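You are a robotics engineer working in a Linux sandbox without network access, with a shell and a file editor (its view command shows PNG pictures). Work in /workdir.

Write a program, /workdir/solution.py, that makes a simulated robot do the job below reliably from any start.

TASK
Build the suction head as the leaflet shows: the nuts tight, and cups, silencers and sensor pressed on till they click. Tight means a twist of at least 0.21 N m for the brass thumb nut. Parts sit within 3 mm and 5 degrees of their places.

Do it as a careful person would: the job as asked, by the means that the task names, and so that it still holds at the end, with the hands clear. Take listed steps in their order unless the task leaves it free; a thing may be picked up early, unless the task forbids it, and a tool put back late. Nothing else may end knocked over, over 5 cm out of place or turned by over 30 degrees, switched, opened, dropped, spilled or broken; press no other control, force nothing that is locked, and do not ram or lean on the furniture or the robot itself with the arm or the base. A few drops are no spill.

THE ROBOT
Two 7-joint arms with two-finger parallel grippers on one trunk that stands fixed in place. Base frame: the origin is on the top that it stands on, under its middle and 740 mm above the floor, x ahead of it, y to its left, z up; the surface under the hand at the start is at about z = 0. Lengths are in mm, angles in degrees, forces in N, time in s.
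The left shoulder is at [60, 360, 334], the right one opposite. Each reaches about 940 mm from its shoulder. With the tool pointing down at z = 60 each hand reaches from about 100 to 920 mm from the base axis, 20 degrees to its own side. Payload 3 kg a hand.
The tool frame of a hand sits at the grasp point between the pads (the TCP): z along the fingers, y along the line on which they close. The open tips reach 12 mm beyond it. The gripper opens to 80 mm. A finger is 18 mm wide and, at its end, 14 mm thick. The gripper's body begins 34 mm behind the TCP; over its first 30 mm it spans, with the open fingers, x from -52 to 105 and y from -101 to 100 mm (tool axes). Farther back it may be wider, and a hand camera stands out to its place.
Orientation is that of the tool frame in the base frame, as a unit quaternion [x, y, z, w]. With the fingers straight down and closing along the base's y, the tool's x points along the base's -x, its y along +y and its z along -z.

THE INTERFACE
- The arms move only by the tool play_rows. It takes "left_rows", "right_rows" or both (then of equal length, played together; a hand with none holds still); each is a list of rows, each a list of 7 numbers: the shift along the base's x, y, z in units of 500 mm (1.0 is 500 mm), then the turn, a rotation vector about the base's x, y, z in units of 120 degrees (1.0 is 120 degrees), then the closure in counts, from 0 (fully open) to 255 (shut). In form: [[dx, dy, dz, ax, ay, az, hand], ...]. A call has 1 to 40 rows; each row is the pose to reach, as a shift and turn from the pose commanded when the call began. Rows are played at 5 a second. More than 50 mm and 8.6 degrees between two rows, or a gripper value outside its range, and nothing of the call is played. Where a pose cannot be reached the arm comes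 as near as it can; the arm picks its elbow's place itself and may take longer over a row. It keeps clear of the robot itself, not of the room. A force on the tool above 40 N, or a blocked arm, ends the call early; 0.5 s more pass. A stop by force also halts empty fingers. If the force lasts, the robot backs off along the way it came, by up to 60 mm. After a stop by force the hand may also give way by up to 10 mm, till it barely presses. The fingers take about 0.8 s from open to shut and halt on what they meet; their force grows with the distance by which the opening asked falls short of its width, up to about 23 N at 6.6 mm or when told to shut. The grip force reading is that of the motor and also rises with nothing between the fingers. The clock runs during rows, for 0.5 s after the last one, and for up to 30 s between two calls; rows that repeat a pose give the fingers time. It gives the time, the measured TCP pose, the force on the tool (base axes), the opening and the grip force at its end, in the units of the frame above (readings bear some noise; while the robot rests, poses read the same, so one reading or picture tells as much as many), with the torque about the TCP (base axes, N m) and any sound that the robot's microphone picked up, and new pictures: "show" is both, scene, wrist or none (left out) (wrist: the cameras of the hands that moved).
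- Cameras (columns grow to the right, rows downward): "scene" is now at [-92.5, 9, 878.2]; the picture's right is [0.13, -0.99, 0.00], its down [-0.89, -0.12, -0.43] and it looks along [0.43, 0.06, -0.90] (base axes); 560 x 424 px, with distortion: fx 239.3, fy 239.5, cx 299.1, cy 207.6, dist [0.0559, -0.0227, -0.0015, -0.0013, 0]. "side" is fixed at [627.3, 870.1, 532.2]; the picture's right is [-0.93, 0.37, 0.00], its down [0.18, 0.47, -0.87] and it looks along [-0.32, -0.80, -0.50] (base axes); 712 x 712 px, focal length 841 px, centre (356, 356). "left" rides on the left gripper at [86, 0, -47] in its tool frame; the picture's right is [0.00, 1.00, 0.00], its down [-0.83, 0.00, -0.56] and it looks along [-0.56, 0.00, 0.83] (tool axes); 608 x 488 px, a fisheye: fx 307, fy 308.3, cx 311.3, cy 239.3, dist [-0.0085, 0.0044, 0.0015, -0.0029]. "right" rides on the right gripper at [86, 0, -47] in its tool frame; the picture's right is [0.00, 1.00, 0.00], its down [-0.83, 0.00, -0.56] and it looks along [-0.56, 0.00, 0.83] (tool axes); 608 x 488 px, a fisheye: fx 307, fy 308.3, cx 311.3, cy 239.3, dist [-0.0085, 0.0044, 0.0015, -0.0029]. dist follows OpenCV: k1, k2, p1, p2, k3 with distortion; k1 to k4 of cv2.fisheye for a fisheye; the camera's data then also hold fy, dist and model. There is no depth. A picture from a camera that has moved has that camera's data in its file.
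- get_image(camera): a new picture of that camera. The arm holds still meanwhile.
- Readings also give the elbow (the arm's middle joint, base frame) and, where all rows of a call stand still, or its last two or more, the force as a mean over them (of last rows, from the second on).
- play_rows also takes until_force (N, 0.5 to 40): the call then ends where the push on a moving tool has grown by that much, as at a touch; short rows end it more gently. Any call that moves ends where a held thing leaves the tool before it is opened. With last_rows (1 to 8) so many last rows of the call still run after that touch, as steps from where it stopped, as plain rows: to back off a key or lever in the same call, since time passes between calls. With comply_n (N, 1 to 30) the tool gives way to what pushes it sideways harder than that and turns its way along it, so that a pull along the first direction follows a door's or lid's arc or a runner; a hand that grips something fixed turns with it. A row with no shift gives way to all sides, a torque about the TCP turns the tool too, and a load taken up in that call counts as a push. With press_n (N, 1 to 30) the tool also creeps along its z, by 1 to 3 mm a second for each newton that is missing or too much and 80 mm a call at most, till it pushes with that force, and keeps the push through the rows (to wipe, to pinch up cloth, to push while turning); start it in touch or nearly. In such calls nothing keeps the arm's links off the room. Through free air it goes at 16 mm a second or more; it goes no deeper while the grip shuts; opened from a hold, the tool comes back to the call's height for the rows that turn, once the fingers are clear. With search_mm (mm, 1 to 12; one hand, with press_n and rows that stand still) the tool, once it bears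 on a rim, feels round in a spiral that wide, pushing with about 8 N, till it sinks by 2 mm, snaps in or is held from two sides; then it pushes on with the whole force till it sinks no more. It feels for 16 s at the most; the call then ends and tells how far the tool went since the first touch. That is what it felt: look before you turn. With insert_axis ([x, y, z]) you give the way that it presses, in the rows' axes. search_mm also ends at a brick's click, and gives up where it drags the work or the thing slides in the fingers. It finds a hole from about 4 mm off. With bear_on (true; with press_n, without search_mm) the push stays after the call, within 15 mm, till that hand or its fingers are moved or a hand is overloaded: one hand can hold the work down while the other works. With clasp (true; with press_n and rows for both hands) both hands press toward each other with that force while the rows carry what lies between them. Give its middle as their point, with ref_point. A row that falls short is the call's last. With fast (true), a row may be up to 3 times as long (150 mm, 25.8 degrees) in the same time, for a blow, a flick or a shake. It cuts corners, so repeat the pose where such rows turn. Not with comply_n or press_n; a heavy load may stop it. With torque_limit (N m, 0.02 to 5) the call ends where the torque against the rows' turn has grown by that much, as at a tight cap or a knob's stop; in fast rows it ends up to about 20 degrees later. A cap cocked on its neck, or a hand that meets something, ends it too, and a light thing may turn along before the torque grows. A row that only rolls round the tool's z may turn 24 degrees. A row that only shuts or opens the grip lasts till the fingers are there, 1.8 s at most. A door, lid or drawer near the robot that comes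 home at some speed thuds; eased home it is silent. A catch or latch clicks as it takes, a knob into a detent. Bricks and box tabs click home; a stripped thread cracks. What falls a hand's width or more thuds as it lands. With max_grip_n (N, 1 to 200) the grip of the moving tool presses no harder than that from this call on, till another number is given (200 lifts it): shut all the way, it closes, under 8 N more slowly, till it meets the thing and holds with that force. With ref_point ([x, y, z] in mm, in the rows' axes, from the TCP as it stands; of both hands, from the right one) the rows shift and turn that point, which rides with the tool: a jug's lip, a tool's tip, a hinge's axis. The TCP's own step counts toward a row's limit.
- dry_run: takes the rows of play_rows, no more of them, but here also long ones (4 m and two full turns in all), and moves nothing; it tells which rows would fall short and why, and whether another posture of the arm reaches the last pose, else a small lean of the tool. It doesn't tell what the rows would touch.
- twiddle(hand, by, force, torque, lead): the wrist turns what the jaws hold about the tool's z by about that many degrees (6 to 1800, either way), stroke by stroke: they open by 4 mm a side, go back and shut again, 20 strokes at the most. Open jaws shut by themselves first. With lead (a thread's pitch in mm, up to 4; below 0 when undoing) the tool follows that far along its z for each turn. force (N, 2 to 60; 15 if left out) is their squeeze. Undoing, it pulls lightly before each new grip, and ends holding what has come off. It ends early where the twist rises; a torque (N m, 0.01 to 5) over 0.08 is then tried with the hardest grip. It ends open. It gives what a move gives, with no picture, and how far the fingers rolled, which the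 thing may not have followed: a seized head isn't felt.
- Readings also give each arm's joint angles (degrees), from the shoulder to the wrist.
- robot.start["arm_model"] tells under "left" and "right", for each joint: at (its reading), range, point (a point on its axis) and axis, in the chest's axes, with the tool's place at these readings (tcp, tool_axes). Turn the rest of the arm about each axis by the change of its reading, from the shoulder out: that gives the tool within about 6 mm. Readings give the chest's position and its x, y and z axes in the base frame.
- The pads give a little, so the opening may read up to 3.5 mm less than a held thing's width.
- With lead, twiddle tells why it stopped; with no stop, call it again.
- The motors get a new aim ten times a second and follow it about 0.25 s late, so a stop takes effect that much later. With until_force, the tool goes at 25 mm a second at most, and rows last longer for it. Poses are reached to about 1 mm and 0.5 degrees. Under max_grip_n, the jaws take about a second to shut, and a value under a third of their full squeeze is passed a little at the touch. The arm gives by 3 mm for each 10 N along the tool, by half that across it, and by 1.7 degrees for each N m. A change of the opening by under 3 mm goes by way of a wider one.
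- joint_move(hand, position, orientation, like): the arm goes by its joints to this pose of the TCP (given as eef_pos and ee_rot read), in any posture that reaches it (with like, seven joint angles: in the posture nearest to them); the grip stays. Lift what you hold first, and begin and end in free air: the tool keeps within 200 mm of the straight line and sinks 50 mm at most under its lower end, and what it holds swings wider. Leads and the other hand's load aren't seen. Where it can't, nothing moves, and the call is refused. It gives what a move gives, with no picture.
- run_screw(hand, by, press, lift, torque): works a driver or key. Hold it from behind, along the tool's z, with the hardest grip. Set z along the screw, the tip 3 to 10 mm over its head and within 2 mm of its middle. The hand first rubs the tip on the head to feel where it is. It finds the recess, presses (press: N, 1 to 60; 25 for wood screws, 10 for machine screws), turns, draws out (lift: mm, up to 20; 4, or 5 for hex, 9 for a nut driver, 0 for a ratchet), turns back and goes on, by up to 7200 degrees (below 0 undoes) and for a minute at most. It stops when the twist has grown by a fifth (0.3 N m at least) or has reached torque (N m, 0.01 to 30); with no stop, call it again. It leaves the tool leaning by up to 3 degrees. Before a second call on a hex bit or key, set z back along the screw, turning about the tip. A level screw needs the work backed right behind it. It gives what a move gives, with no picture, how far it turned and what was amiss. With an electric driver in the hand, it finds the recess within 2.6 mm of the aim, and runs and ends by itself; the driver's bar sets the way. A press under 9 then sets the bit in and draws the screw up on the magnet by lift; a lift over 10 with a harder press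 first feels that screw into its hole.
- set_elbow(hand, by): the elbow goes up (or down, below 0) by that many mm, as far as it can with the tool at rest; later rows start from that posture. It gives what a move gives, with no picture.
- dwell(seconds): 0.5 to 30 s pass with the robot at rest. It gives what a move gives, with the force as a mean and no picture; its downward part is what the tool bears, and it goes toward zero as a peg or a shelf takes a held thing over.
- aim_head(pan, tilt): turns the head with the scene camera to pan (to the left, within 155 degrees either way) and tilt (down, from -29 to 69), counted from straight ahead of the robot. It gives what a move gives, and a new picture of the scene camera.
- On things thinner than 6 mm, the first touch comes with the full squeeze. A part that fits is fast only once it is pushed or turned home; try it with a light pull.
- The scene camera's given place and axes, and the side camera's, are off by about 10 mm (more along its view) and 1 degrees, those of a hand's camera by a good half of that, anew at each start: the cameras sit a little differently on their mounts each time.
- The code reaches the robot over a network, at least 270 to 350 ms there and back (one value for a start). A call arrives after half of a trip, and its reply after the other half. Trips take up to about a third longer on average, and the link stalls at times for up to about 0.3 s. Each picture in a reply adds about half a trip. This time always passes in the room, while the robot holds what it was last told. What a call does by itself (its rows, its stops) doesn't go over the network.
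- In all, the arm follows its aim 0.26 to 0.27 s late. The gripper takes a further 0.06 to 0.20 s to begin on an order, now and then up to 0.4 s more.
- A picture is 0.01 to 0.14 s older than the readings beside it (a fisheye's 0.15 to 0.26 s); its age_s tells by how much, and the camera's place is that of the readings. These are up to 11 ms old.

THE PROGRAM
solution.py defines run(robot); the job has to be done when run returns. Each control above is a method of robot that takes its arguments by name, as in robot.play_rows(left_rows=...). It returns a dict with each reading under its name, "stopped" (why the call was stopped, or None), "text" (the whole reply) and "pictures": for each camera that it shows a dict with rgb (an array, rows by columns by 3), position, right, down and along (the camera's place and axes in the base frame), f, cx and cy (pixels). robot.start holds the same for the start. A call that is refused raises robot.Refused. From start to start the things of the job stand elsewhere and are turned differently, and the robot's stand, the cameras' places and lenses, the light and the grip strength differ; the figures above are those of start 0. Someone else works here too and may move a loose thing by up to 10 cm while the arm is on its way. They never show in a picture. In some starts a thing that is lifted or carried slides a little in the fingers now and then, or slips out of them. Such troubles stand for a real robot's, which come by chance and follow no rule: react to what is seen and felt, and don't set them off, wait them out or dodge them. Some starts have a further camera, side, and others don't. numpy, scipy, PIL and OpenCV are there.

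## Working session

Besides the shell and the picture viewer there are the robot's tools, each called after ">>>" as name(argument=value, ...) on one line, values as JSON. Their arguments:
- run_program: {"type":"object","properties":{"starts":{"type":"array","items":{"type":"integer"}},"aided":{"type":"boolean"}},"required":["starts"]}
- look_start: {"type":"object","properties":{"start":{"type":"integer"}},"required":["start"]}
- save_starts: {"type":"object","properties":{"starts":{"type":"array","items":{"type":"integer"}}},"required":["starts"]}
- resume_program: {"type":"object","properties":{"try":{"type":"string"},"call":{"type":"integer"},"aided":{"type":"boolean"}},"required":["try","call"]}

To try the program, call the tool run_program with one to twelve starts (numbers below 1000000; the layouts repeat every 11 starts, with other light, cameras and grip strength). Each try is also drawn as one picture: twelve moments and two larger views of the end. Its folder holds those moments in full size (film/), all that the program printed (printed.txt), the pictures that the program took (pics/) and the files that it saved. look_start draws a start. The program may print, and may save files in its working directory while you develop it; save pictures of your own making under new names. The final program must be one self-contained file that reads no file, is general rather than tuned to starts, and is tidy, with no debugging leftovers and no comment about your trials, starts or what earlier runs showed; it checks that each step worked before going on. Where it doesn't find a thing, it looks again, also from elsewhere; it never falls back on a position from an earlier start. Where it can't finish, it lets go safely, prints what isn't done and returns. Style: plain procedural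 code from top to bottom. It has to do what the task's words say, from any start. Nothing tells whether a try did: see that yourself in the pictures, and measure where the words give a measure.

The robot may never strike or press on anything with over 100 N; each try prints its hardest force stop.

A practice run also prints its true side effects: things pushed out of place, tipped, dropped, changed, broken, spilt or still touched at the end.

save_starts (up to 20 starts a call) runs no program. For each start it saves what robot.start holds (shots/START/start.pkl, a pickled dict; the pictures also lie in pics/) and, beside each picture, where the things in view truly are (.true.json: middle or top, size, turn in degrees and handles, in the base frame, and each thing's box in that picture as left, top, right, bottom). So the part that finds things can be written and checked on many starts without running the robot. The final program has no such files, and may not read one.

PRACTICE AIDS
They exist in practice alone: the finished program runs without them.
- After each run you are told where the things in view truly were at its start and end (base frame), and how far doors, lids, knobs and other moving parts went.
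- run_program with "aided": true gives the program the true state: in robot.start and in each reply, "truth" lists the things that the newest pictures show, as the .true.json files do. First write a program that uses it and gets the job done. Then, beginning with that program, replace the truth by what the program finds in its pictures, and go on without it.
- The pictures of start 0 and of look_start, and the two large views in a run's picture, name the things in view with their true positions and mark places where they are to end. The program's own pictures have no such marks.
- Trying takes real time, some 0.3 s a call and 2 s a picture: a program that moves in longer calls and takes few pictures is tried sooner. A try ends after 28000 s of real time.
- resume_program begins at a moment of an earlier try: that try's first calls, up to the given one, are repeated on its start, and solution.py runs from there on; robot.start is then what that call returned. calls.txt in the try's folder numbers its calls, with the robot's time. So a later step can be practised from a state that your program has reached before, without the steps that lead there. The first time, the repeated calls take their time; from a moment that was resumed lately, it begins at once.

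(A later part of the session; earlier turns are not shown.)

```bash
cd /workdir; cat src/f_do.py
```

```text
# ---------------------------------------------------------------- taking and setting down

def in_reach(job, plan):
    """Asks the robot whether the hand can go the whole way of a plan."""
    hand, poses = plan["hand"], []
    for way, ends in ((plan["approach"], [plan["grip"]["pose"]]), (plan["carry"], plan["finish"])):
        poses += way[::-(len(way) // 17 + 1)][::-1] + ends
    try:
        return hand + " hand would fall short" not in job["robot"].dry_run(**{hand + "_rows": rows_for(job, hand, poses)})
    except job["robot"].Refused:
        return False


def choose_plan(job, part, seat):
    for hand in HANDS:
        if abs(job["reply"][hand + "_joint angles"][2]) > 90:
            park(job, hand)
    for grips in (grips_on, edge_grips_on, side_grips_on):
        for plan in itertools.islice(plans(job, part, seat, grips(part)), 40):
            park(job, other_hand(plan["hand"]))
            if in_reach(job, plan):
                return plan
    return None


def holds(job, hand, grip, squarely):
    """Whether the shut jaws have something between them, and if asked, whether it is as wide as the grip would have it."""
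    return not is_empty(job, hand) and (not squarely or -5 < job["reply"][hand + "_opening"] - grip["width"] < 2.5)


def is_empty(job, hand):
    return job["reply"][hand + "_opening"] < 2


def let_go(job, hand, grip, sink=0.0):
    """Opens the jaws, draws the hand back and returns its view from there."""
    set_grip(job, hand, max(grip["width"], job["reply"][hand + "_opening"]) + 9, sink)
    move_to(job, hand, backed_off(pose_now(job, hand), 45), step=5, look=True, until_force=10)
    return view_now(job, hand)


def held_as(job, hand, part, grip):
    """A part's frame in the tool's frame, once the shut jaws have drawn it to their middle."""
    held = grip["held"].copy()
    middle = (30 * (part["kind"] == "plate"), 0, HEIGHT[part["kind"]] / 2)
    pose = np.r_[pose_now(job, hand)[:3], grip["pose"][3:]]
    held[:3, 3] += (local(tool_frame(pose), apply(part["frame"], middle)) - apply(held, middle)) * (1, 0, 1)
    return held


def is_upturned(job, hand, nut, pose):
    """Pinches the top of a nut, which is narrow if the nut lies upside down."""
    opening = job["opening"][hand]
    settle(job, hand, np.r_[pose[:2], nut["ground"] + HEIGHT["nut"] - 4 + FINGERTIPS, pose[3:]])
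    width = set_grip(job, hand, 0)
    set_grip(job, hand, opening)
    return 12 < width < 22


def is_still_there(job, hand, part):
    """Checks a part's place in the hand's picture, and corrects it."""
    view, blockers = view_now(job, hand), sight_blockers(job)
    if part["score"] < least_score(part) or not in_sight(view, grip_point(part), blockers):
        return True
    near, wide = refit(part, [view], blockers, 1.5, 2), refit(part, [view], blockers, 6, 4)
    seen = wide if wide["score"] > near["score"] + (0.15 if part["tilt"] else 0.04) else near
    part.update(seen, score=part["score"])
    return seen["score"] > (UNSEEN if part["tilt"] or part["ground"] >= MANIFOLD_TOP else least_score(part))


def take(job, part, plan):
    """Goes to a part, makes sure of its place and grips it. Returns the grip as it came out, or None."""
    hand, grip, before = plan["hand"], plan["grip"], part["frame"]
    job["opening"][hand] = grip["opening"]
    if move(job, hand, plan["approach"], look=True):
        job["failed"].append(grip["pose"])
        return park(job, hand)
    if not is_still_there(job, hand, part):
        job["failed"].append(grip["pose"])
        return look_again(job, part)
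    change, leeway = part["frame"] @ np.linalg.inv(before), 2 if part["tilt"] else 1
    pose = np.r_[apply(change, grip["pose"][:3]), grip["pose"][3] + yaw_of(change), grip["pose"][4]]
    if length(pose[:3] - grip["pose"][:3]) > 3 * leeway or abs(yaw_of(change)) > 5 * leeway:
        return None
    stopped = settle(job, hand, backed_off(pose, 14 if "creep" in grip else 24), grip["slack"] / 7)
    if not stopped and part["kind"] == "nut" and plan["seat"] and is_upturned(job, hand, part, pose):
        part.update(tilt=180, frame=resting_frame("nut", pose[0], pose[1], part["ground"], 0, 180))
        move_to(job, hand, plan["approach"][-1], step=15)
        return None
    if not stopped and (not settle(job, hand, pose) or not plan["seat"] and has_arrived(job, hand, pose, 4)):
        if "creep" in grip:
            move_to(job, hand, shifted(pose, grip["creep"]), step=0.8, until_force=4)
        set_grip(job, hand, 0)
        if holds(job, hand, grip, plan["seat"]):
            forget(job, part)
            return dict(grip, pose=pose, held=held_as(job, hand, part, dict(grip, pose=pose)))
        set_grip(job, hand, grip["opening"])
    move_to(job, hand, plan["approach"][-1], step=15)
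    job["failed"].append(grip["pose"])
    return look_again(job, part)


def tip_over(job, hand, matrix):
    """Pushes a side plate that lies on its wall, with its foot standing between the jaws, over onto that foot."""
    set_grip(job, hand, 32)
    low = pose_now(job, hand)
    low[2] = 46
    move(job, hand, straight(low, shifted(low, -56 * matrix[:3, 2]), 5), until_force=8)


def set_down(job, hand, kind, grip, end):
    """Lowers a held part onto the table, lets go of it and notes where it is."""
    matrix = tool_frame(end) @ grip["held"]
    move_to(job, hand, shifted(end, (0, 0, -5)), step=3, until_force=2.5)
    if kind == "plate" and matrix[2, 2] < 0.5:
        tip_over(job, hand, matrix)
    view = let_go(job, hand, grip)
    x, y, _ = apply(matrix, (0, 0, HEIGHT[kind] / 2))
    part = fit_part(kind, [view], sight_blockers(job), (x, y, yaw_of(matrix)), 0, 0, (8, 8, 5 * (kind == "plate")), 4)
    job["parts"].append(part)
    if part["score"] < least_score(part) + 0.05 or matrix[2, 2] < 0.99:
        look_again(job, part)


def put_aside(job, hand, kind, grip):
    """Ends a carry that went wrong: sets down on the table what the hand still holds, or else looks for it."""
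    if not is_empty(job, hand):
        move_to(job, hand, shifted(pose_now(job, hand), (0, 0, HOVER)), step=5, until_force=15)
        here, solids = pose_now(job, hand), obstacles(job)
        spots = free_spots(job, hand, here[:3], solids)
        for end in endings(job, hand, kind, dict(grip, pose=here), grip["pose"][4], None, spots, solids):
            way = low_route(job, hand, here, shifted(end, (0, 0, HOVER)), carried_points(kind, grip), solids)
            if way and arm_follows(job, hand, way + [end]):
                if not move(job, hand, way) and not is_empty(job, hand):
                    return set_down(job, hand, kind, grip, end)
                break
    here = pose_now(job, hand)
    if not is_empty(job, hand):
        move_to(job, hand, shifted(here, (0, 0, -lowest(here, carried_points(kind, grip)))), step=5, until_force=3)
        let_go(job, hand, grip)
    return look_again(job, {"kind": kind, "frame": frame((here[0], here[1], 0))})


# ---------------------------------------------------------------- pressing parts in

def has_clicked(job):
    return job["sounds"].rfind("snap") > job["sounds"].rfind("pop")


def feel_in(job, hand, force, width):
    """Feels around for the way in, and pushes the held part home."""
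    play(job, press_n=force, search_mm=width, insert_axis=[0, 0, -1], **{hand + "_rows": [[0, 0, 0, 0, 0, 0, 255]] * 10})


def press_in(job, hand, kind, end):
    """Lowers a held part into its seat and presses it home. Tells whether it went in."""
    def is_home(within):
        return has_clicked(job) if kind in CLICKS else length(pose_now(job, hand)[:3] - end[:3]) < within

    job["sounds"] = ""
    if not settle(job, hand, shifted(end, (0, 0, ENTRY[kind] + 3))):
        move_to(job, hand, shifted(end, (0, 0, -3)), step=2.5, until_force=5)
    for width, within in ((4, 2), (7, 7)):
        if not is_home(within) and not is_empty(job, hand):
            feel_in(job, hand, 14, width)
    return is_home(7) and not is_empty(job, hand)


# ---------------------------------------------------------------- the thumb nuts

def resists_pull(job, hand):
    """Takes the load off a held part, pulls lightly at it and tells whether it stays."""
    load = job["reply"][hand + "_ft_force"][2]
    if load > 2:
        move_to(job, hand, shifted(pose_now(job, hand), (0, 0, 0.3 * load)))
    here = pose_now(job, hand)
    return bool(move_to(job, hand, shifted(here, (0, 0, 4)), step=0.7, until_force=3)) and has_arrived(job, hand, here, 1.5)


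def start_thread(job, hand, end):
    """Sets a held nut on its stud. Tells whether the thread took."""
    for width in (0, 3, 5):
        settle(job, hand, shifted(end, (0, 0, ENTRY["nut"] + 3)))
        if not move_to(job, hand, np.r_[end[:2], OVER_WALL - 1, end[3:]], step=1, until_force=4):
            return resists_pull(job, hand)
        if width:
            feel_in(job, hand, 6, width)
            move_to(job, hand, turned(shifted(pose_now(job, hand), (0, 0, -1.5)), -STROKE / 2), torque_limit=0.2)
        if resists_pull(job, hand):
            return True
    return False


def new_hold(job, hand, pose):
    """Opens the jaws around a nut and brings them to a pose: up first, then round, then down."""
    set_grip(job, hand, NUT_OPENING)
    here = pose_now(job, hand)
    top = max(here[2], pose[2])
    first, last = np.r_[pose[:2], top, here[3], 0], np.r_[pose[:2], top, pose[3:]]
    move(job, hand, [first] + straight(first, last) + [last, pose] * int(top > pose[2] + 1))


def spin_nut(job, hand, hold, strokes):
    """Runs a nut down in wide strokes, with the gripper's body over the plate's wall."""
    start = turned(hold, STROKE / 2)
    for done in range(0, strokes, 4):
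        new_hold(job, hand, start)
        job["opening"][hand] = 0
        forth = rows_for(job, hand, [turned(start, -angle) for angle in np.linspace(0, STROKE, 5)])
        back = [row[:6] + [closure(NUT_OPENING)] for row in forth[::-1]]
        play(job, **{hand + "_rows": forth + (back + forth) * min(strokes - done - 1, 3)})
        if job["reply"][hand + "_opening"] < 20:
            break


def gap_under_nut(job, hand, hold, seat):
    """Feels with the fingertips how far a nut is above its seat."""
    level = seat["frame"][2, 3] + HEIGHT["nut"] + FINGERTIPS
    above = np.r_[hold[:2], level + 14, hold[3:]]
    new_hold(job, hand, above)
    set_grip(job, hand, 10)
    move_to(job, hand, shifted(above, (0, 0, -17)), step=1.5, until_force=3)
    gap = pose_now(job, hand)[2] - level
    move_to(job, hand, above)
    return gap


def twist_nut(job, hand, hold):
    """Tightens a nut in short strokes with a deep grip, reading the twist. Tells whether that is well over TIGHT."""
    x, y, _ = local(job["base"], hold[:3])
    start, twists = np.array([*hold[:2], BESIDE_WALL, hold[3] + 8 * np.sign(x * y) + 18, 0]), [0, 0, 0]
    for stroke in range(12):
        new_hold(job, hand, start)
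        settle(job, hand, start, 0.6)
        set_grip(job, hand, 0)
        for _ in range(9):
            if play(job, **{hand + "_rows": [[0, 0, 0, 0, 0, -4 / 120, 255]]}) or length(job["reply"][hand + "_ft_force"]) > 25:
                break
            twists.append(job["reply"][hand + "_moment"][2])
            if sorted(twists)[-3] > TIGHT + 0.07:
                return True
        if stroke == 2 and max(twists) < 0.15:
            break
    return sorted(twists)[-3] > TIGHT + 0.02


def tighten(job, hand, hold, seat):
    """Runs a started nut down its stud and tightens it. Tells whether it is then tight and down on the plate."""
    gap = THREAD
    for _ in range(5):
        spin_nut(job, hand, hold, max(round(gap / ADVANCE), 0) + 1)
        before, gap = gap, gap_under_nut(job, hand, hold, seat) - 0.3
        if gap < -1.5 or gap > max(before - 0.5, 1.5):
            break
        if gap < 0.6 and twist_nut(job, hand, hold):
            return True
    return False


def screw_on(job, hand, seat, end):
    """Screws a held nut onto its stud. Tells whether it is on; if not, the jaws are shut on whatever is there."""
    if not start_thread(job, hand, end):
        return False
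    hold = np.array([*seat["frame"][:2, 3], OVER_WALL, end[3] - STROKE / 2, 0])
    seat["slack"] = not tighten(job, hand, hold, seat)
    if seat["slack"]:
        new_hold(job, hand, hold)
        set_grip(job, hand, 0)
    return not seat["slack"] or resists_pull(job, hand)


# ---------------------------------------------------------------- the whole job

def seen_in_seat(job, views, seat, rise=0.0):
    """How well some views bear out that a part sits in a seat or up to rise above it, and how far above it."""
    def frame_of(numbers):
        return seat["frame"] @ frame(numbers)

    others = dict(job, filled=[other for other in job["filled"] if other is not seat])
    numbers, score = match(seat["kind"], views, sight_blockers(others), frame_of, (0, 0, rise / 2), (1, 1, 1 + rise / 2), 2)
    return score, numbers[2]


def put_in(job, hand, grip, seat, end):
    """Makes a part fast in its seat, and grips it anew if it slips into the seat or pops off. Tells whether it is in."""
    kind = seat["kind"]
    for _ in range(4):
        home = not is_empty(job, hand) and (screw_on(job, hand, seat, end) if kind == "nut" else press_in(job, hand, kind, end))
        if not home and not is_empty(job, hand):
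            break
        leeway = 0 if home else ENTRY[kind]
        score, rise = seen_in_seat(job, [let_go(job, hand, grip, sink=1.0 * (kind in CLICKS))], seat, leeway)
        if home and kind == "nut":
            return True
        if score < UNSEEN:
            score, rise = seen_in_seat(job, views_around(job, middle_of(seat), 3, 25), seat, leeway)
        if score < UNSEEN:
            return look_again(job, seat)
        if home and (kind not in CLICKS or has_clicked(job)):
            return True
        park(job, other_hand(hand))
        job["opening"][hand], pose = grip["width"] + 9, shifted(end, (0, 0, rise))
        if travel(job, hand, backed_off(pose, 45)):
            settle(job, hand, pose)
        set_grip(job, hand, 0)
    return put_aside(job, hand, kind, grip)


def bring(job, part, seat):
    """Has one go at bringing a part to a seat, or a step nearer to it. Tells whether there was a way to try."""
    plan = choose_plan(job, part, seat)
    grip = plan and take(job, part, plan)
    if not grip:
        return bool(plan)
    kind, hand, seat, end = part["kind"], plan["hand"], plan["seat"], plan["finish"][0]
    failed = move(job, hand, plan["carry"]) or not holds(job, hand, grip, seat)
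    lost_over_seat = seat and is_empty(job, hand) and length(pose_now(job, hand)[:2] - end[:2]) < 40
    if failed and not lost_over_seat:
        put_aside(job, hand, kind, grip)
    elif not seat:
        set_down(job, hand, kind, grip, end)
    elif put_in(job, hand, grip, seat, seated_pose(grip["held"], seat, end[3])):
        job["seats"] = [other for other in job["seats"] if other is not seat]
        job["filled"].append(seat)
    return True


def make_room(job, part):
    """Moves away a loose part that keeps the hand from getting at another. Tells whether there was one to try."""
    others = sorted((other for other in job["parts"] if other is not part), key=lambda other: length(middle_of(other) - middle_of(part)))
    if not any(plans(dict(job, parts=[part]), part, None, grips_on(part) + edge_grips_on(part) + side_grips_on(part))):
        return False
    return any(length(middle_of(other) - middle_of(part)) < 170 and bring(job, other, None) for other in others)


def clear_the_way(job):
    """Moves into the open the loose parts that the hand could not get at once the earlier ones are on."""
    for part in list(job["parts"]):
        near = min(distance_to(solid, middle_of(part)) for solid in manifold_boxes(job["base"])) < 130
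        if near and not part.get("stays") and any(part is other for other in job["parts"]):
            earlier = list(HEIGHT)[:list(HEIGHT).index(part["kind"]) + 1]
            later = dict(job, filled=job["filled"] + [seat for seat in job["seats"] if seat["kind"] in earlier],
                         parts=[other for other in job["parts"] if other["kind"] not in earlier[:-1]])
            part["stays"] = any(plans(later, part, None, grips_on(part))) or not bring(job, part, None)


def fit_all(job, kind):
    """Fills the seats of one kind, from the side of the hand that is at work."""
    for _ in range(6 + 4 * still_needed(job, kind)):
        if not still_needed(job, kind):
            return
        if not any(part["kind"] == kind for part in job["parts"]):
            search_everywhere(job, kind)
        clear_the_way(job)
        parts, seats = (sorted((thing for thing in job[things] if thing["kind"] == kind), key=lambda thing: thing["frame"][1, 3],
                               reverse=bool(is_parked(job, "right"))) for things in ("parts", "seats"))
        if not any(bring(job, part, seats[0]) for part in parts) and not any(make_room(job, part) for part in parts):
            return


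def inspect(job):
    """Looks the head over, and takes up again each seat that its part is gone from. The silencers hide the cartridges."""
    views = [view for y in (70, -70) for view in views_around(job, apply(job["base"], (0, y, 0)), 2, 20)]
    for seat in list(job["filled"]):
        if views and seat["kind"] != "cartridge" and seen_in_seat(job, views, seat)[0] < UNSEEN - 0.04:
            job["filled"] = [other for other in job["filled"] if other is not seat]
            job["seats"].append(seat)


def arm_models(start):
    return {hand: {"at": np.array(model["at"]), "low": np.array(model["range"])[:, 0], "high": np.array(model["range"])[:, 1],
                   "points": np.array(model["point"]) + start["chest position"], "axes": np.array(model["axis"]),
                   "tool": measured_tool(start, hand)} for hand, model in start["arm_model"].items()}


def run(robot):
    job = {"robot": robot, "reply": robot.start, "sounds": "", "arms": arm_models(robot.start),
           "opening": {hand: 80 for hand in HANDS}, "mounts": {hand: np.zeros(6) for hand in HANDS},
           "fixed": stand_boxes(), "fittings": [], "boards": [], "parts": [], "doubtful": [], "long shots": 4, "failed": [],
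           "seats": [{"kind": seat[0]} for seat in SEATS], "filled": []}
    for _ in range(3 if survey(job) else 0):
        for kind in HEIGHT:
            fit_all(job, kind)
            if still_needed(job, kind):
                break
        inspect(job)
        if not job["seats"]:
            break
    for hand in HANDS:
        park(job, hand)
    undone = ["%d x %s not fitted" % (still_needed(job, kind), kind) for kind in HEIGHT if still_needed(job, kind)]
    undone += ["a %s is not fast" % seat["kind"] for seat in job["filled"] if seat.get("slack")]
    print("Not done: " + ", ".join(undone) if undone else "The suction head is built.")
```

```bash
cd /workdir; cat src/b_see.py
```

```text
# ---------------------------------------------------------------- cameras

def camera_frame(tool, mount):
    """Where a hand's camera is, given the shift and turn by which it sits off on its mount."""
    off = frame(mount[:3])
    off[:3, :3] = cv2.Rodrigues(np.radians(mount[3:6]))[0]
    return tool @ CAMERA_ON_TOOL @ off


def measured_tool(reply, hand):
    tool = frame(reply[hand + "_eef_pos"])
    tool[:3, :3] = Rotation.from_quat(reply[hand + "_ee_rot"]).as_matrix()
    return tool


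def make_view(reply, hand, mount):
    tool = measured_tool(reply, hand)
    return dict(reply["pictures"][hand], hand=hand, tool=tool, camera=camera_frame(tool, mount),
                gripper=gripper_boxes(tool, reply[hand + "_opening"]))


def lens_gain(view, angle):
    k, square = view["dist"], angle * angle
    return 1 + square * (k[0] + square * (k[1] + square * (k[2] + square * k[3])))


def project(view, points):
    seen = local(view["camera"], points)
    aside = np.hypot(seen[..., 0], seen[..., 1]) + 1e-9
    angle = np.arctan2(aside, seen[..., 2])
    scale = angle * lens_gain(view, np.minimum(angle, 1.3)) / aside
    return np.stack([view["cx"] + view["f"] * scale * seen[..., 0], view["cy"] + view["fy"] * scale * seen[..., 1]], -1)


def on_level(view, pixels, z):
    """Where the pixels' rays meet the level z; far away for rays that do not."""
    flat = (np.asarray(pixels, float) - (view["cx"], view["cy"])) / (view["f"], view["fy"])
    bent = length(flat)[..., None] + 1e-9
    angle = bent / lens_gain(view, bent / lens_gain(view, bent))
    rays = np.concatenate([flat * np.sin(angle) / bent, np.cos(angle)], -1) @ view["camera"][:3, :3].T
    eye = view["camera"][:3, 3]
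    return eye + rays * (z - eye[2]) / np.minimum(rays[..., 2:], -1e-3)


def in_sight(view, points, blockers):
    rows, columns = view["rgb"].shape[:2]
    off = np.abs(project(view, points) - (columns / 2, rows / 2))
    inside = (off[..., 0] < columns / 2 - 5) & (off[..., 1] < rows / 2 - 5) & (length(off) < 0.51 * columns)
    return inside & ~hidden(view["camera"][:3, 3], points, blockers + view["gripper"], 0.5)


def sample(image, pixels):
    return cv2.remap(image, pixels.astype(np.float32), None, cv2.INTER_LINEAR, borderMode=cv2.BORDER_REPLICATE)


def colour_mask(view, kind):
    """The pixels that have the colour of a kind of thing, once the picture's colour cast is taken out."""
    image = cv2.GaussianBlur(view["rgb"], (0, 0), 0.8).astype(np.float32) + 4
    some = image[::8, ::8].reshape(-1, 3)
    some = some[(some.min(1) > 25) & (some.max(1) < 240)]
    red, green, blue = cv2.split(image / np.median(some / some.mean(1, keepdims=True), axis=0))
    if kind == "cup":
        mask = (blue > 1.7 * red) & (blue > 1.3 * green) & (blue > red + 25)
    elif kind == "cartridge":
        mask = (red > 1.8 * green) & (red > green + 18) & (green - blue < 0.18 * (red - blue))
    elif kind == "sensor":
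        mask = (red > 2 * blue) & (red > blue + 45) & (np.abs((green - blue) / np.maximum(red - blue, 1) - 0.39) < 0.19)
    elif kind == "nut":
        mask = (green > 1.6 * blue) & (red > blue + 20) & (green - blue > 0.55 * (red - blue))
    elif kind == "wood":
        mask = (red > 1.3 * blue) & (red > blue + 15) & (green - blue > 0.4 * (red - blue))
    else:
        grey = np.minimum(np.minimum(red, green), blue)
        width = int(view["f"] * 45 / max(view["camera"][2, 3] - 30, 60))
        around = cv2.morphologyEx(grey, cv2.MORPH_OPEN, np.ones((width, width)))
        mask = (grey > 1.3 * around + 20) & (grey > 0.8 * np.maximum(red, blue))
        mask = cv2.morphologyEx(mask.astype(np.uint8), cv2.MORPH_OPEN, np.ones((width // 5 | 1, width // 5 | 1)))
    return cv2.morphologyEx(mask.astype(np.uint8), cv2.MORPH_CLOSE, np.ones((3, 3)))


def blobs(view, kind, z, smallest, largest, known=()):
    """The middles, on the level z, of the patches of a colour, beside some known posts, with areas (square mm) between two sizes."""
    mask = colour_mask(view, kind)
    for matrix, half, radius in known:
        rims = apply(matrix, np.vstack([ring(0, 0, side * half[2], radius + 1) for side in (1, -1)]))
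        cv2.fillConvexPoly(mask, cv2.convexHull(np.rint(project(view, rims)).astype(np.int32)), 0)
    _, _, stats, middles = cv2.connectedComponentsWithStats(mask)
    places = on_level(view, middles[1:], z)
    areas = stats[1:, cv2.CC_STAT_AREA] * (length(places - view["camera"][:3, 3]) / view["f"]) ** 2
    return places[(areas > smallest) & (areas < largest) & (stats[1:, cv2.CC_STAT_AREA] > 15)]


# ---------------------------------------------------------------- outlines and edges

def along_edges(corners, spacing, closed=True):
    """Evenly spread points on the lines from corner to corner, and the lines' directions there."""
    corners = np.array(corners, float)
    sides = np.diff(np.vstack([corners, corners[:1]]) if closed else corners, axis=0)
    lengths = length(sides) + 1e-9
    marks = np.r_[0, np.cumsum(lengths)]
    at = np.arange(spacing / 2, marks[-1], spacing)
    side = np.searchsorted(marks, at) - 1
    directions = sides[side] / lengths[side, None]
    return corners[side] + directions * (at - marks[side])[:, None], directions


def ring(x, y, z, radius, corners=24):
    angles = np.arange(corners) * 2 * np.pi / corners
    return np.stack([x + radius * np.cos(angles), y + radius * np.sin(angles), np.full(corners, float(z))], -1)


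def rectangle(xs, ys, z):
    return [(xs[0], ys[0], z), (xs[0], ys[1], z), (xs[1], ys[1], z), (xs[1], ys[0], z)]


def stack_outline(pieces, eye, corners=24):
    """The edges of a stack of round pieces as the eye sees them: points, directions and signs.

    The sign is 1 where the colour ends on the way out of a piece, -1 where it begins and 0 at other edges.
    """
    rims = [np.vstack([ring(0, 0, z0, r0, corners), ring(0, 0, z1, r1, corners)]) for z0, r0, z1, r1, _ in pieces]
    sight = np.vstack(rims).mean(0) - eye
    axes = frame(eye, np.degrees(np.arctan2(sight[1], sight[0])), np.degrees(np.arccos(sight[2] / length(sight))))

    def flat(points):
        seen = local(axes, points)
        return seen[:, :2] / seen[:, 2:] * length(sight)

    hulls = [rim[cv2.convexHull(flat(rim).astype(np.float32), returnPoints=False)[:, 0]] for rim in rims]
    points, directions = map(np.vstack, zip(*[along_edges(hull, 2.0) for hull in hulls]))
    spots = flat(points)
    outward = (flat(points + 0.1 * directions) - spots)[:, ::-1] * (1, -1)
    outward *= 0.2 / (length(outward)[:, None] + 1e-9)
    probes = np.vstack([spots - outward, spots + outward])
    shows = np.full(len(probes), -1)
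    for index in np.argsort([-abs((piece[0] + piece[2]) / 2 - eye[2]) for piece in pieces]):
        hull = flat(hulls[index])
        normals = (np.roll(hull, -1, 0) - hull)[:, ::-1] * (1, -1)
        shows[(probes @ normals.T < (hull * normals).sum(1)).all(1)] = pieces[index][4]
    inner, outer = shows.reshape(2, -1)
    edge = inner != outer
    return points[edge], directions[edge], ((inner == 1) * 1 - (outer == 1))[edge]


def plate_edges():
    lines = [along_edges([(28, 56, z), (-32, 56, z), (-32, -56, z), (28, -56, z)], 8, False) for z in (0, 4)]
    lines += [along_edges(ring(-12, y, 4, 4.85), 3) for y in (32, -32)]
    for x in (28, 32):
        lines.append(along_edges([(x, 56, 4), (x, 56, 62), (x, -56, 62), (x, -56, 4)], 5, False))
        lines += [along_edges([(x, y - 5, 16), (x, y - 5, 50), (x, y + 5, 50), (x, y + 5, 16)], 7) for y in (-39, -13, 13, 39)]
    lines.append(along_edges([(32, 56, 0), (32, -56, 0)], 8, False))
    return map(np.vstack, zip(*lines))


PLATE_POINTS, PLATE_DIRECTIONS = plate_edges()


def outline(kind, eye):
    """The edges that a thing shows to an eye, all in the thing's own frame."""
    if kind == "plate":
        seen = ~hidden(eye, PLATE_POINTS, part_boxes(kind, frame()), -0.3)
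        return PLATE_POINTS[seen], PLATE_DIRECTIONS[seen], np.zeros(seen.sum())
    if kind == "leaflet":
        points, directions = along_edges(apply(frame(tilt=-60), rectangle((0, 302), (-211, 211), 0)), 12)
        return points, directions, np.ones(len(points))
    return stack_outline(SHAPES[kind], eye)


def edge_responses(view, points, directions, signs, colour, reach):
    """How much the picture looks like an edge at 41 steps across each edge point, to reach pixels either way."""
    pixels = project(view, points)
    along = project(view, points + 0.1 * directions) - pixels
    along /= length(along)[:, None] + 1e-9
    across = along[:, ::-1] * (1, -1)
    line = pixels[:, None] + across[:, None] * np.linspace(-reach, reach, 41)[:, None]
    shades = sum(sample(view["rgb"], line + shift * along[:, None]).astype(np.float32) for shift in (-1, 0, 1)) / 3
    falls = -6.3 * gaussian_filter1d(np.sqrt(shades + 10), 2.5, axis=1, order=1, mode="nearest")
    steps = np.where(signs[:, None] == 0, np.abs(falls).mean(2), signs[:, None] * (falls @ colour))
    return pixels, across, np.maximum(steps, 0) / (np.abs(steps).max(1, keepdims=True) + 0.6)


NUDGES = np.array(list(itertools.product(np.linspace(-1, 1, 9), repeat=3)))


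def match(kind, views, blockers, frame_of, numbers, spans, rounds, stands_out=True):
    """Changes the three numbers of frame_of, first by up to spans, till the thing's outline lies on edges.

    Returns the numbers, and how well the views bear the outline out, from 0 to 1.
    """
    numbers, spans, score = np.array(numbers, float), np.array(spans, float), 0.0
    for _ in range(rounds):
        matrix = frame_of(numbers)
        nudged = [frame_of(numbers + step) for step in np.diag(spans) / 10]
        total, count = np.zeros(len(NUDGES)), 0.0
        for view in views:
            points, directions, signs = outline(kind, local(matrix, view["camera"][:3, 3]))
            seen = in_sight(view, apply(matrix, points), blockers)
            weights = np.where((signs == 0) & signs.any(), 0.4, 1.0)
            total, count = total + UNSEEN * weights[~seen].sum() / 2, count + weights.sum() - weights[~seen].sum() / 2
            if not seen.any():
                continue
            points, directions, signs = points[seen], directions[seen] @ matrix[:3, :3].T, signs[seen] * stands_out
            shifts = 10 * (project(view, np.array([apply(m, points) for m in nudged])) - project(view, apply(matrix, points)))
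            reach = max(5.0, 1.2 * length(length(shifts).T).max())
            _, across, responses = edge_responses(view, apply(matrix, points), directions, signs, COLOUR[kind], reach)
            steps = np.clip(np.rint(20 + NUDGES @ (shifts * across).sum(2) * 20 / reach), 0, 40).astype(int)
            total += responses[np.arange(len(points)), steps] @ weights[seen]
        scores = total / (count + 1)
        best = np.argmax(scores - 0.004 * length(NUDGES) ** 2)
        numbers, spans, score = numbers + NUDGES[best] * spans, spans * 0.4, scores[best]
    return numbers, score


# ---------------------------------------------------------------- the manifold and the other fixed things

def guess_manifold(views):
    """The manifold's x, y and yaw from its grid of six brass nipples, or None."""
    best, found = 3.6, None
    for view in views:
        spots = blobs(view, "nut", MANIFOLD_TOP + 7, 60, 700)[:, :2]
        for first, last in itertools.permutations(spots, 2):
            if abs(length(last - first) - 116) < 10:
                yaw = np.degrees(np.arctan2(first[0] - last[0], last[1] - first[1]))
                base = frame((*(first + last) / 2, 0), yaw) @ frame((32, 0, 0))
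                grid = apply(base, [(x, y, 0) for x, y in NIPPLES])[:, :2]
                score = np.maximum(0, 1 - length(grid[:, None] - spots).min(1) / 12).sum()
                if score > best:
                    best, found = score, np.array([base[0, 3], base[1, 3], (yaw + 90) % 180 - 90])
    return found


def manifold_edges(view, base, reach):
    """Pairs points on the manifold's rim and on its nipples' hexagons with the nearest edges in a picture."""
    eye = local(base, view["camera"][:3, 3])
    hexagons = [stack_outline([(MANIFOLD_TOP, 9.4, MANIFOLD_TOP + 7, 9.4, 1)], eye - (x, y, 0), 6) for x, y in NIPPLES]
    brass = (np.vstack([hexagon[0] + (x, y, 0) for hexagon, (x, y) in zip(hexagons, NIPPLES)]),
             np.vstack([hexagon[1] for hexagon in hexagons]))
    rim = along_edges(rectangle((-59, 59), (-156, 156), MANIFOLD_TOP), 5)
    pairs = []
    for (points, directions), kind in ((brass, "nut"), (rim, "plate")):
        pixels, across, responses = edge_responses(view, apply(base, points), directions @ base[:3, :3].T,
                                                   np.ones(len(points)), COLOUR[kind], reach)
        steps = (responses * np.exp(-0.5 * np.linspace(-1, 1, 41) ** 2)).argmax(1)
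        good = in_sight(view, apply(base, points), []) & (responses.max(1) > 0.55)
        found = pixels + across * ((steps - 20) * reach / 20)[:, None]
        pairs.append(np.c_[points, found, across, np.full(len(points), kind == "nut")][good])
    return np.vstack(pairs)


def calibrate(views, guess):
    """Fits the manifold's place and both cameras' mounts together. Returns them and the misfit in pixels."""
    def unpack(numbers):
        mounts = {"left": numbers[3:9], "right": numbers[9:15]}
        return (frame((numbers[0], numbers[1], 0), numbers[2]), mounts,
                [dict(view, camera=camera_frame(view["tool"], mounts[view["hand"]])) for view in views])

    def unlikely(numbers):
        return numbers[3:] / np.r_[np.tile([12, 12, 18, 1.2, 1.2, 1.2], 2), 1, 1]

    def nipple_misfit(numbers):
        base, _, aimed = unpack(numbers)
        nipples = apply(base, [(x, y, MANIFOLD_TOP + 7) for x, y in NIPPLES])
        gaps = [project(view, nipples)[:, None] - pixels for view, pixels in zip(aimed, brass) if len(pixels)]
        return np.concatenate([gap[np.arange(6), length(gap).argmin(1)].ravel() for gap in gaps] + [unlikely(numbers)])

    def edge_misfit(numbers):
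        base, _, aimed = unpack(numbers)
        gaps = [((project(view, apply(base, pair[:, :3])) - pair[:, 3:5]) * pair[:, 5:7]).sum(1)
                + np.where(pair[:, 7], numbers[15], numbers[16]) for view, pair in zip(aimed, pairs)]
        return np.concatenate(gaps + [unlikely(numbers)])

    brass = [project(view, blobs(view, "nut", MANIFOLD_TOP + 7, 60, 700)) for view in views]
    fit = least_squares(nipple_misfit, np.r_[guess, np.zeros(14)], loss="cauchy", f_scale=5, max_nfev=30)
    for reach in (10, 6, 5):
        base, _, aimed = unpack(fit.x)
        pairs = [manifold_edges(view, base, reach) for view in aimed]
        fit = least_squares(edge_misfit, fit.x, loss="cauchy", f_scale=reach / 8, max_nfev=15)
    base, mounts, aimed = unpack(fit.x)
    base = max((base, base @ frame(yaw=180)), key=lambda turned: sum(tab_support(view, turned) for view in aimed))
    return base, mounts, np.median(np.abs(fit.fun))


def tab_support(view, base):
    """How clearly a picture shows the sensor's tab where this frame of the manifold would have it."""
    points, directions = along_edges(apply(base, rectangle((-104, -62), (-18, 18), MANIFOLD_TOP)), 4)
    responses = edge_responses(view, points, directions, np.ones(len(points)), COLOUR["plate"], 12)[2]
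    return responses[:, 20] @ in_sight(view, points, [])


def find_leaflet(views, base):
    """The leaflet's stand behind the manifold, as boxes to keep clear of."""
    def frame_of(numbers):
        return base @ frame((numbers[0], numbers[1], 2), numbers[2])

    blockers = manifold_boxes(base)
    trials = [match("leaflet", views[:6], blockers, frame_of, (x, 0, yaw), (40, 60, 8), 3)
              for x in (150, 210, 270) for yaw in (-15, 0, 15)]
    numbers, score = match("leaflet", views, blockers, frame_of, max(trials, key=lambda trial: trial[1])[0], (10, 20, 3), 2)
    return part_boxes("leaflet", frame_of(numbers)) if score > 0.25 else [box(base, (170, 420), (-300, 300), (0, 270))]


def table_grid(middle, half, step):
    """Points on the table in front of the robot that lie in a square."""
    xs = np.arange(max(middle[0] - half, -40), min(middle[0] + half, 780), step)
    return np.stack(np.meshgrid(xs, np.arange(middle[1] - half, middle[1] + half, step), [0.0], indexing="ij"), -1)[:, :, 0]


def find_boards(views, base, blockers):
    """The wooden boards that lie on the table, as boxes."""
    grid = table_grid(base[:2, 3], 640, 4) + (0, 0, 10)
    wood, seen = 0.0, 1e-9
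    for view in views:
        weight = in_sight(view, grid, blockers) / length(grid - view["camera"][:3, 3]) ** 2
        wood, seen = wood + weight * sample(colour_mask(view, "wood"), project(view, grid)), seen + weight
    mask = cv2.morphologyEx((wood / (seen + 1e-6) > 0.5).astype(np.uint8), cv2.MORPH_CLOSE, np.ones((7, 7)))
    count, labels = cv2.connectedComponents(cv2.morphologyEx(mask, cv2.MORPH_OPEN, np.ones((7, 7))))
    boards = []
    for label in range(1, count):
        (x, y), (long, wide), yaw = cv2.minAreaRect(grid[labels == label][:, :2].astype(np.float32))
        if max(long, wide) > 70:
            thick = 8 if min(long, wide) > 70 else 14
            boards.append(box(frame((x, y, 0), yaw), (-long / 2 - 2, long / 2 + 2), (-wide / 2 - 2, wide / 2 + 2), (0, thick)))
    return boards
```

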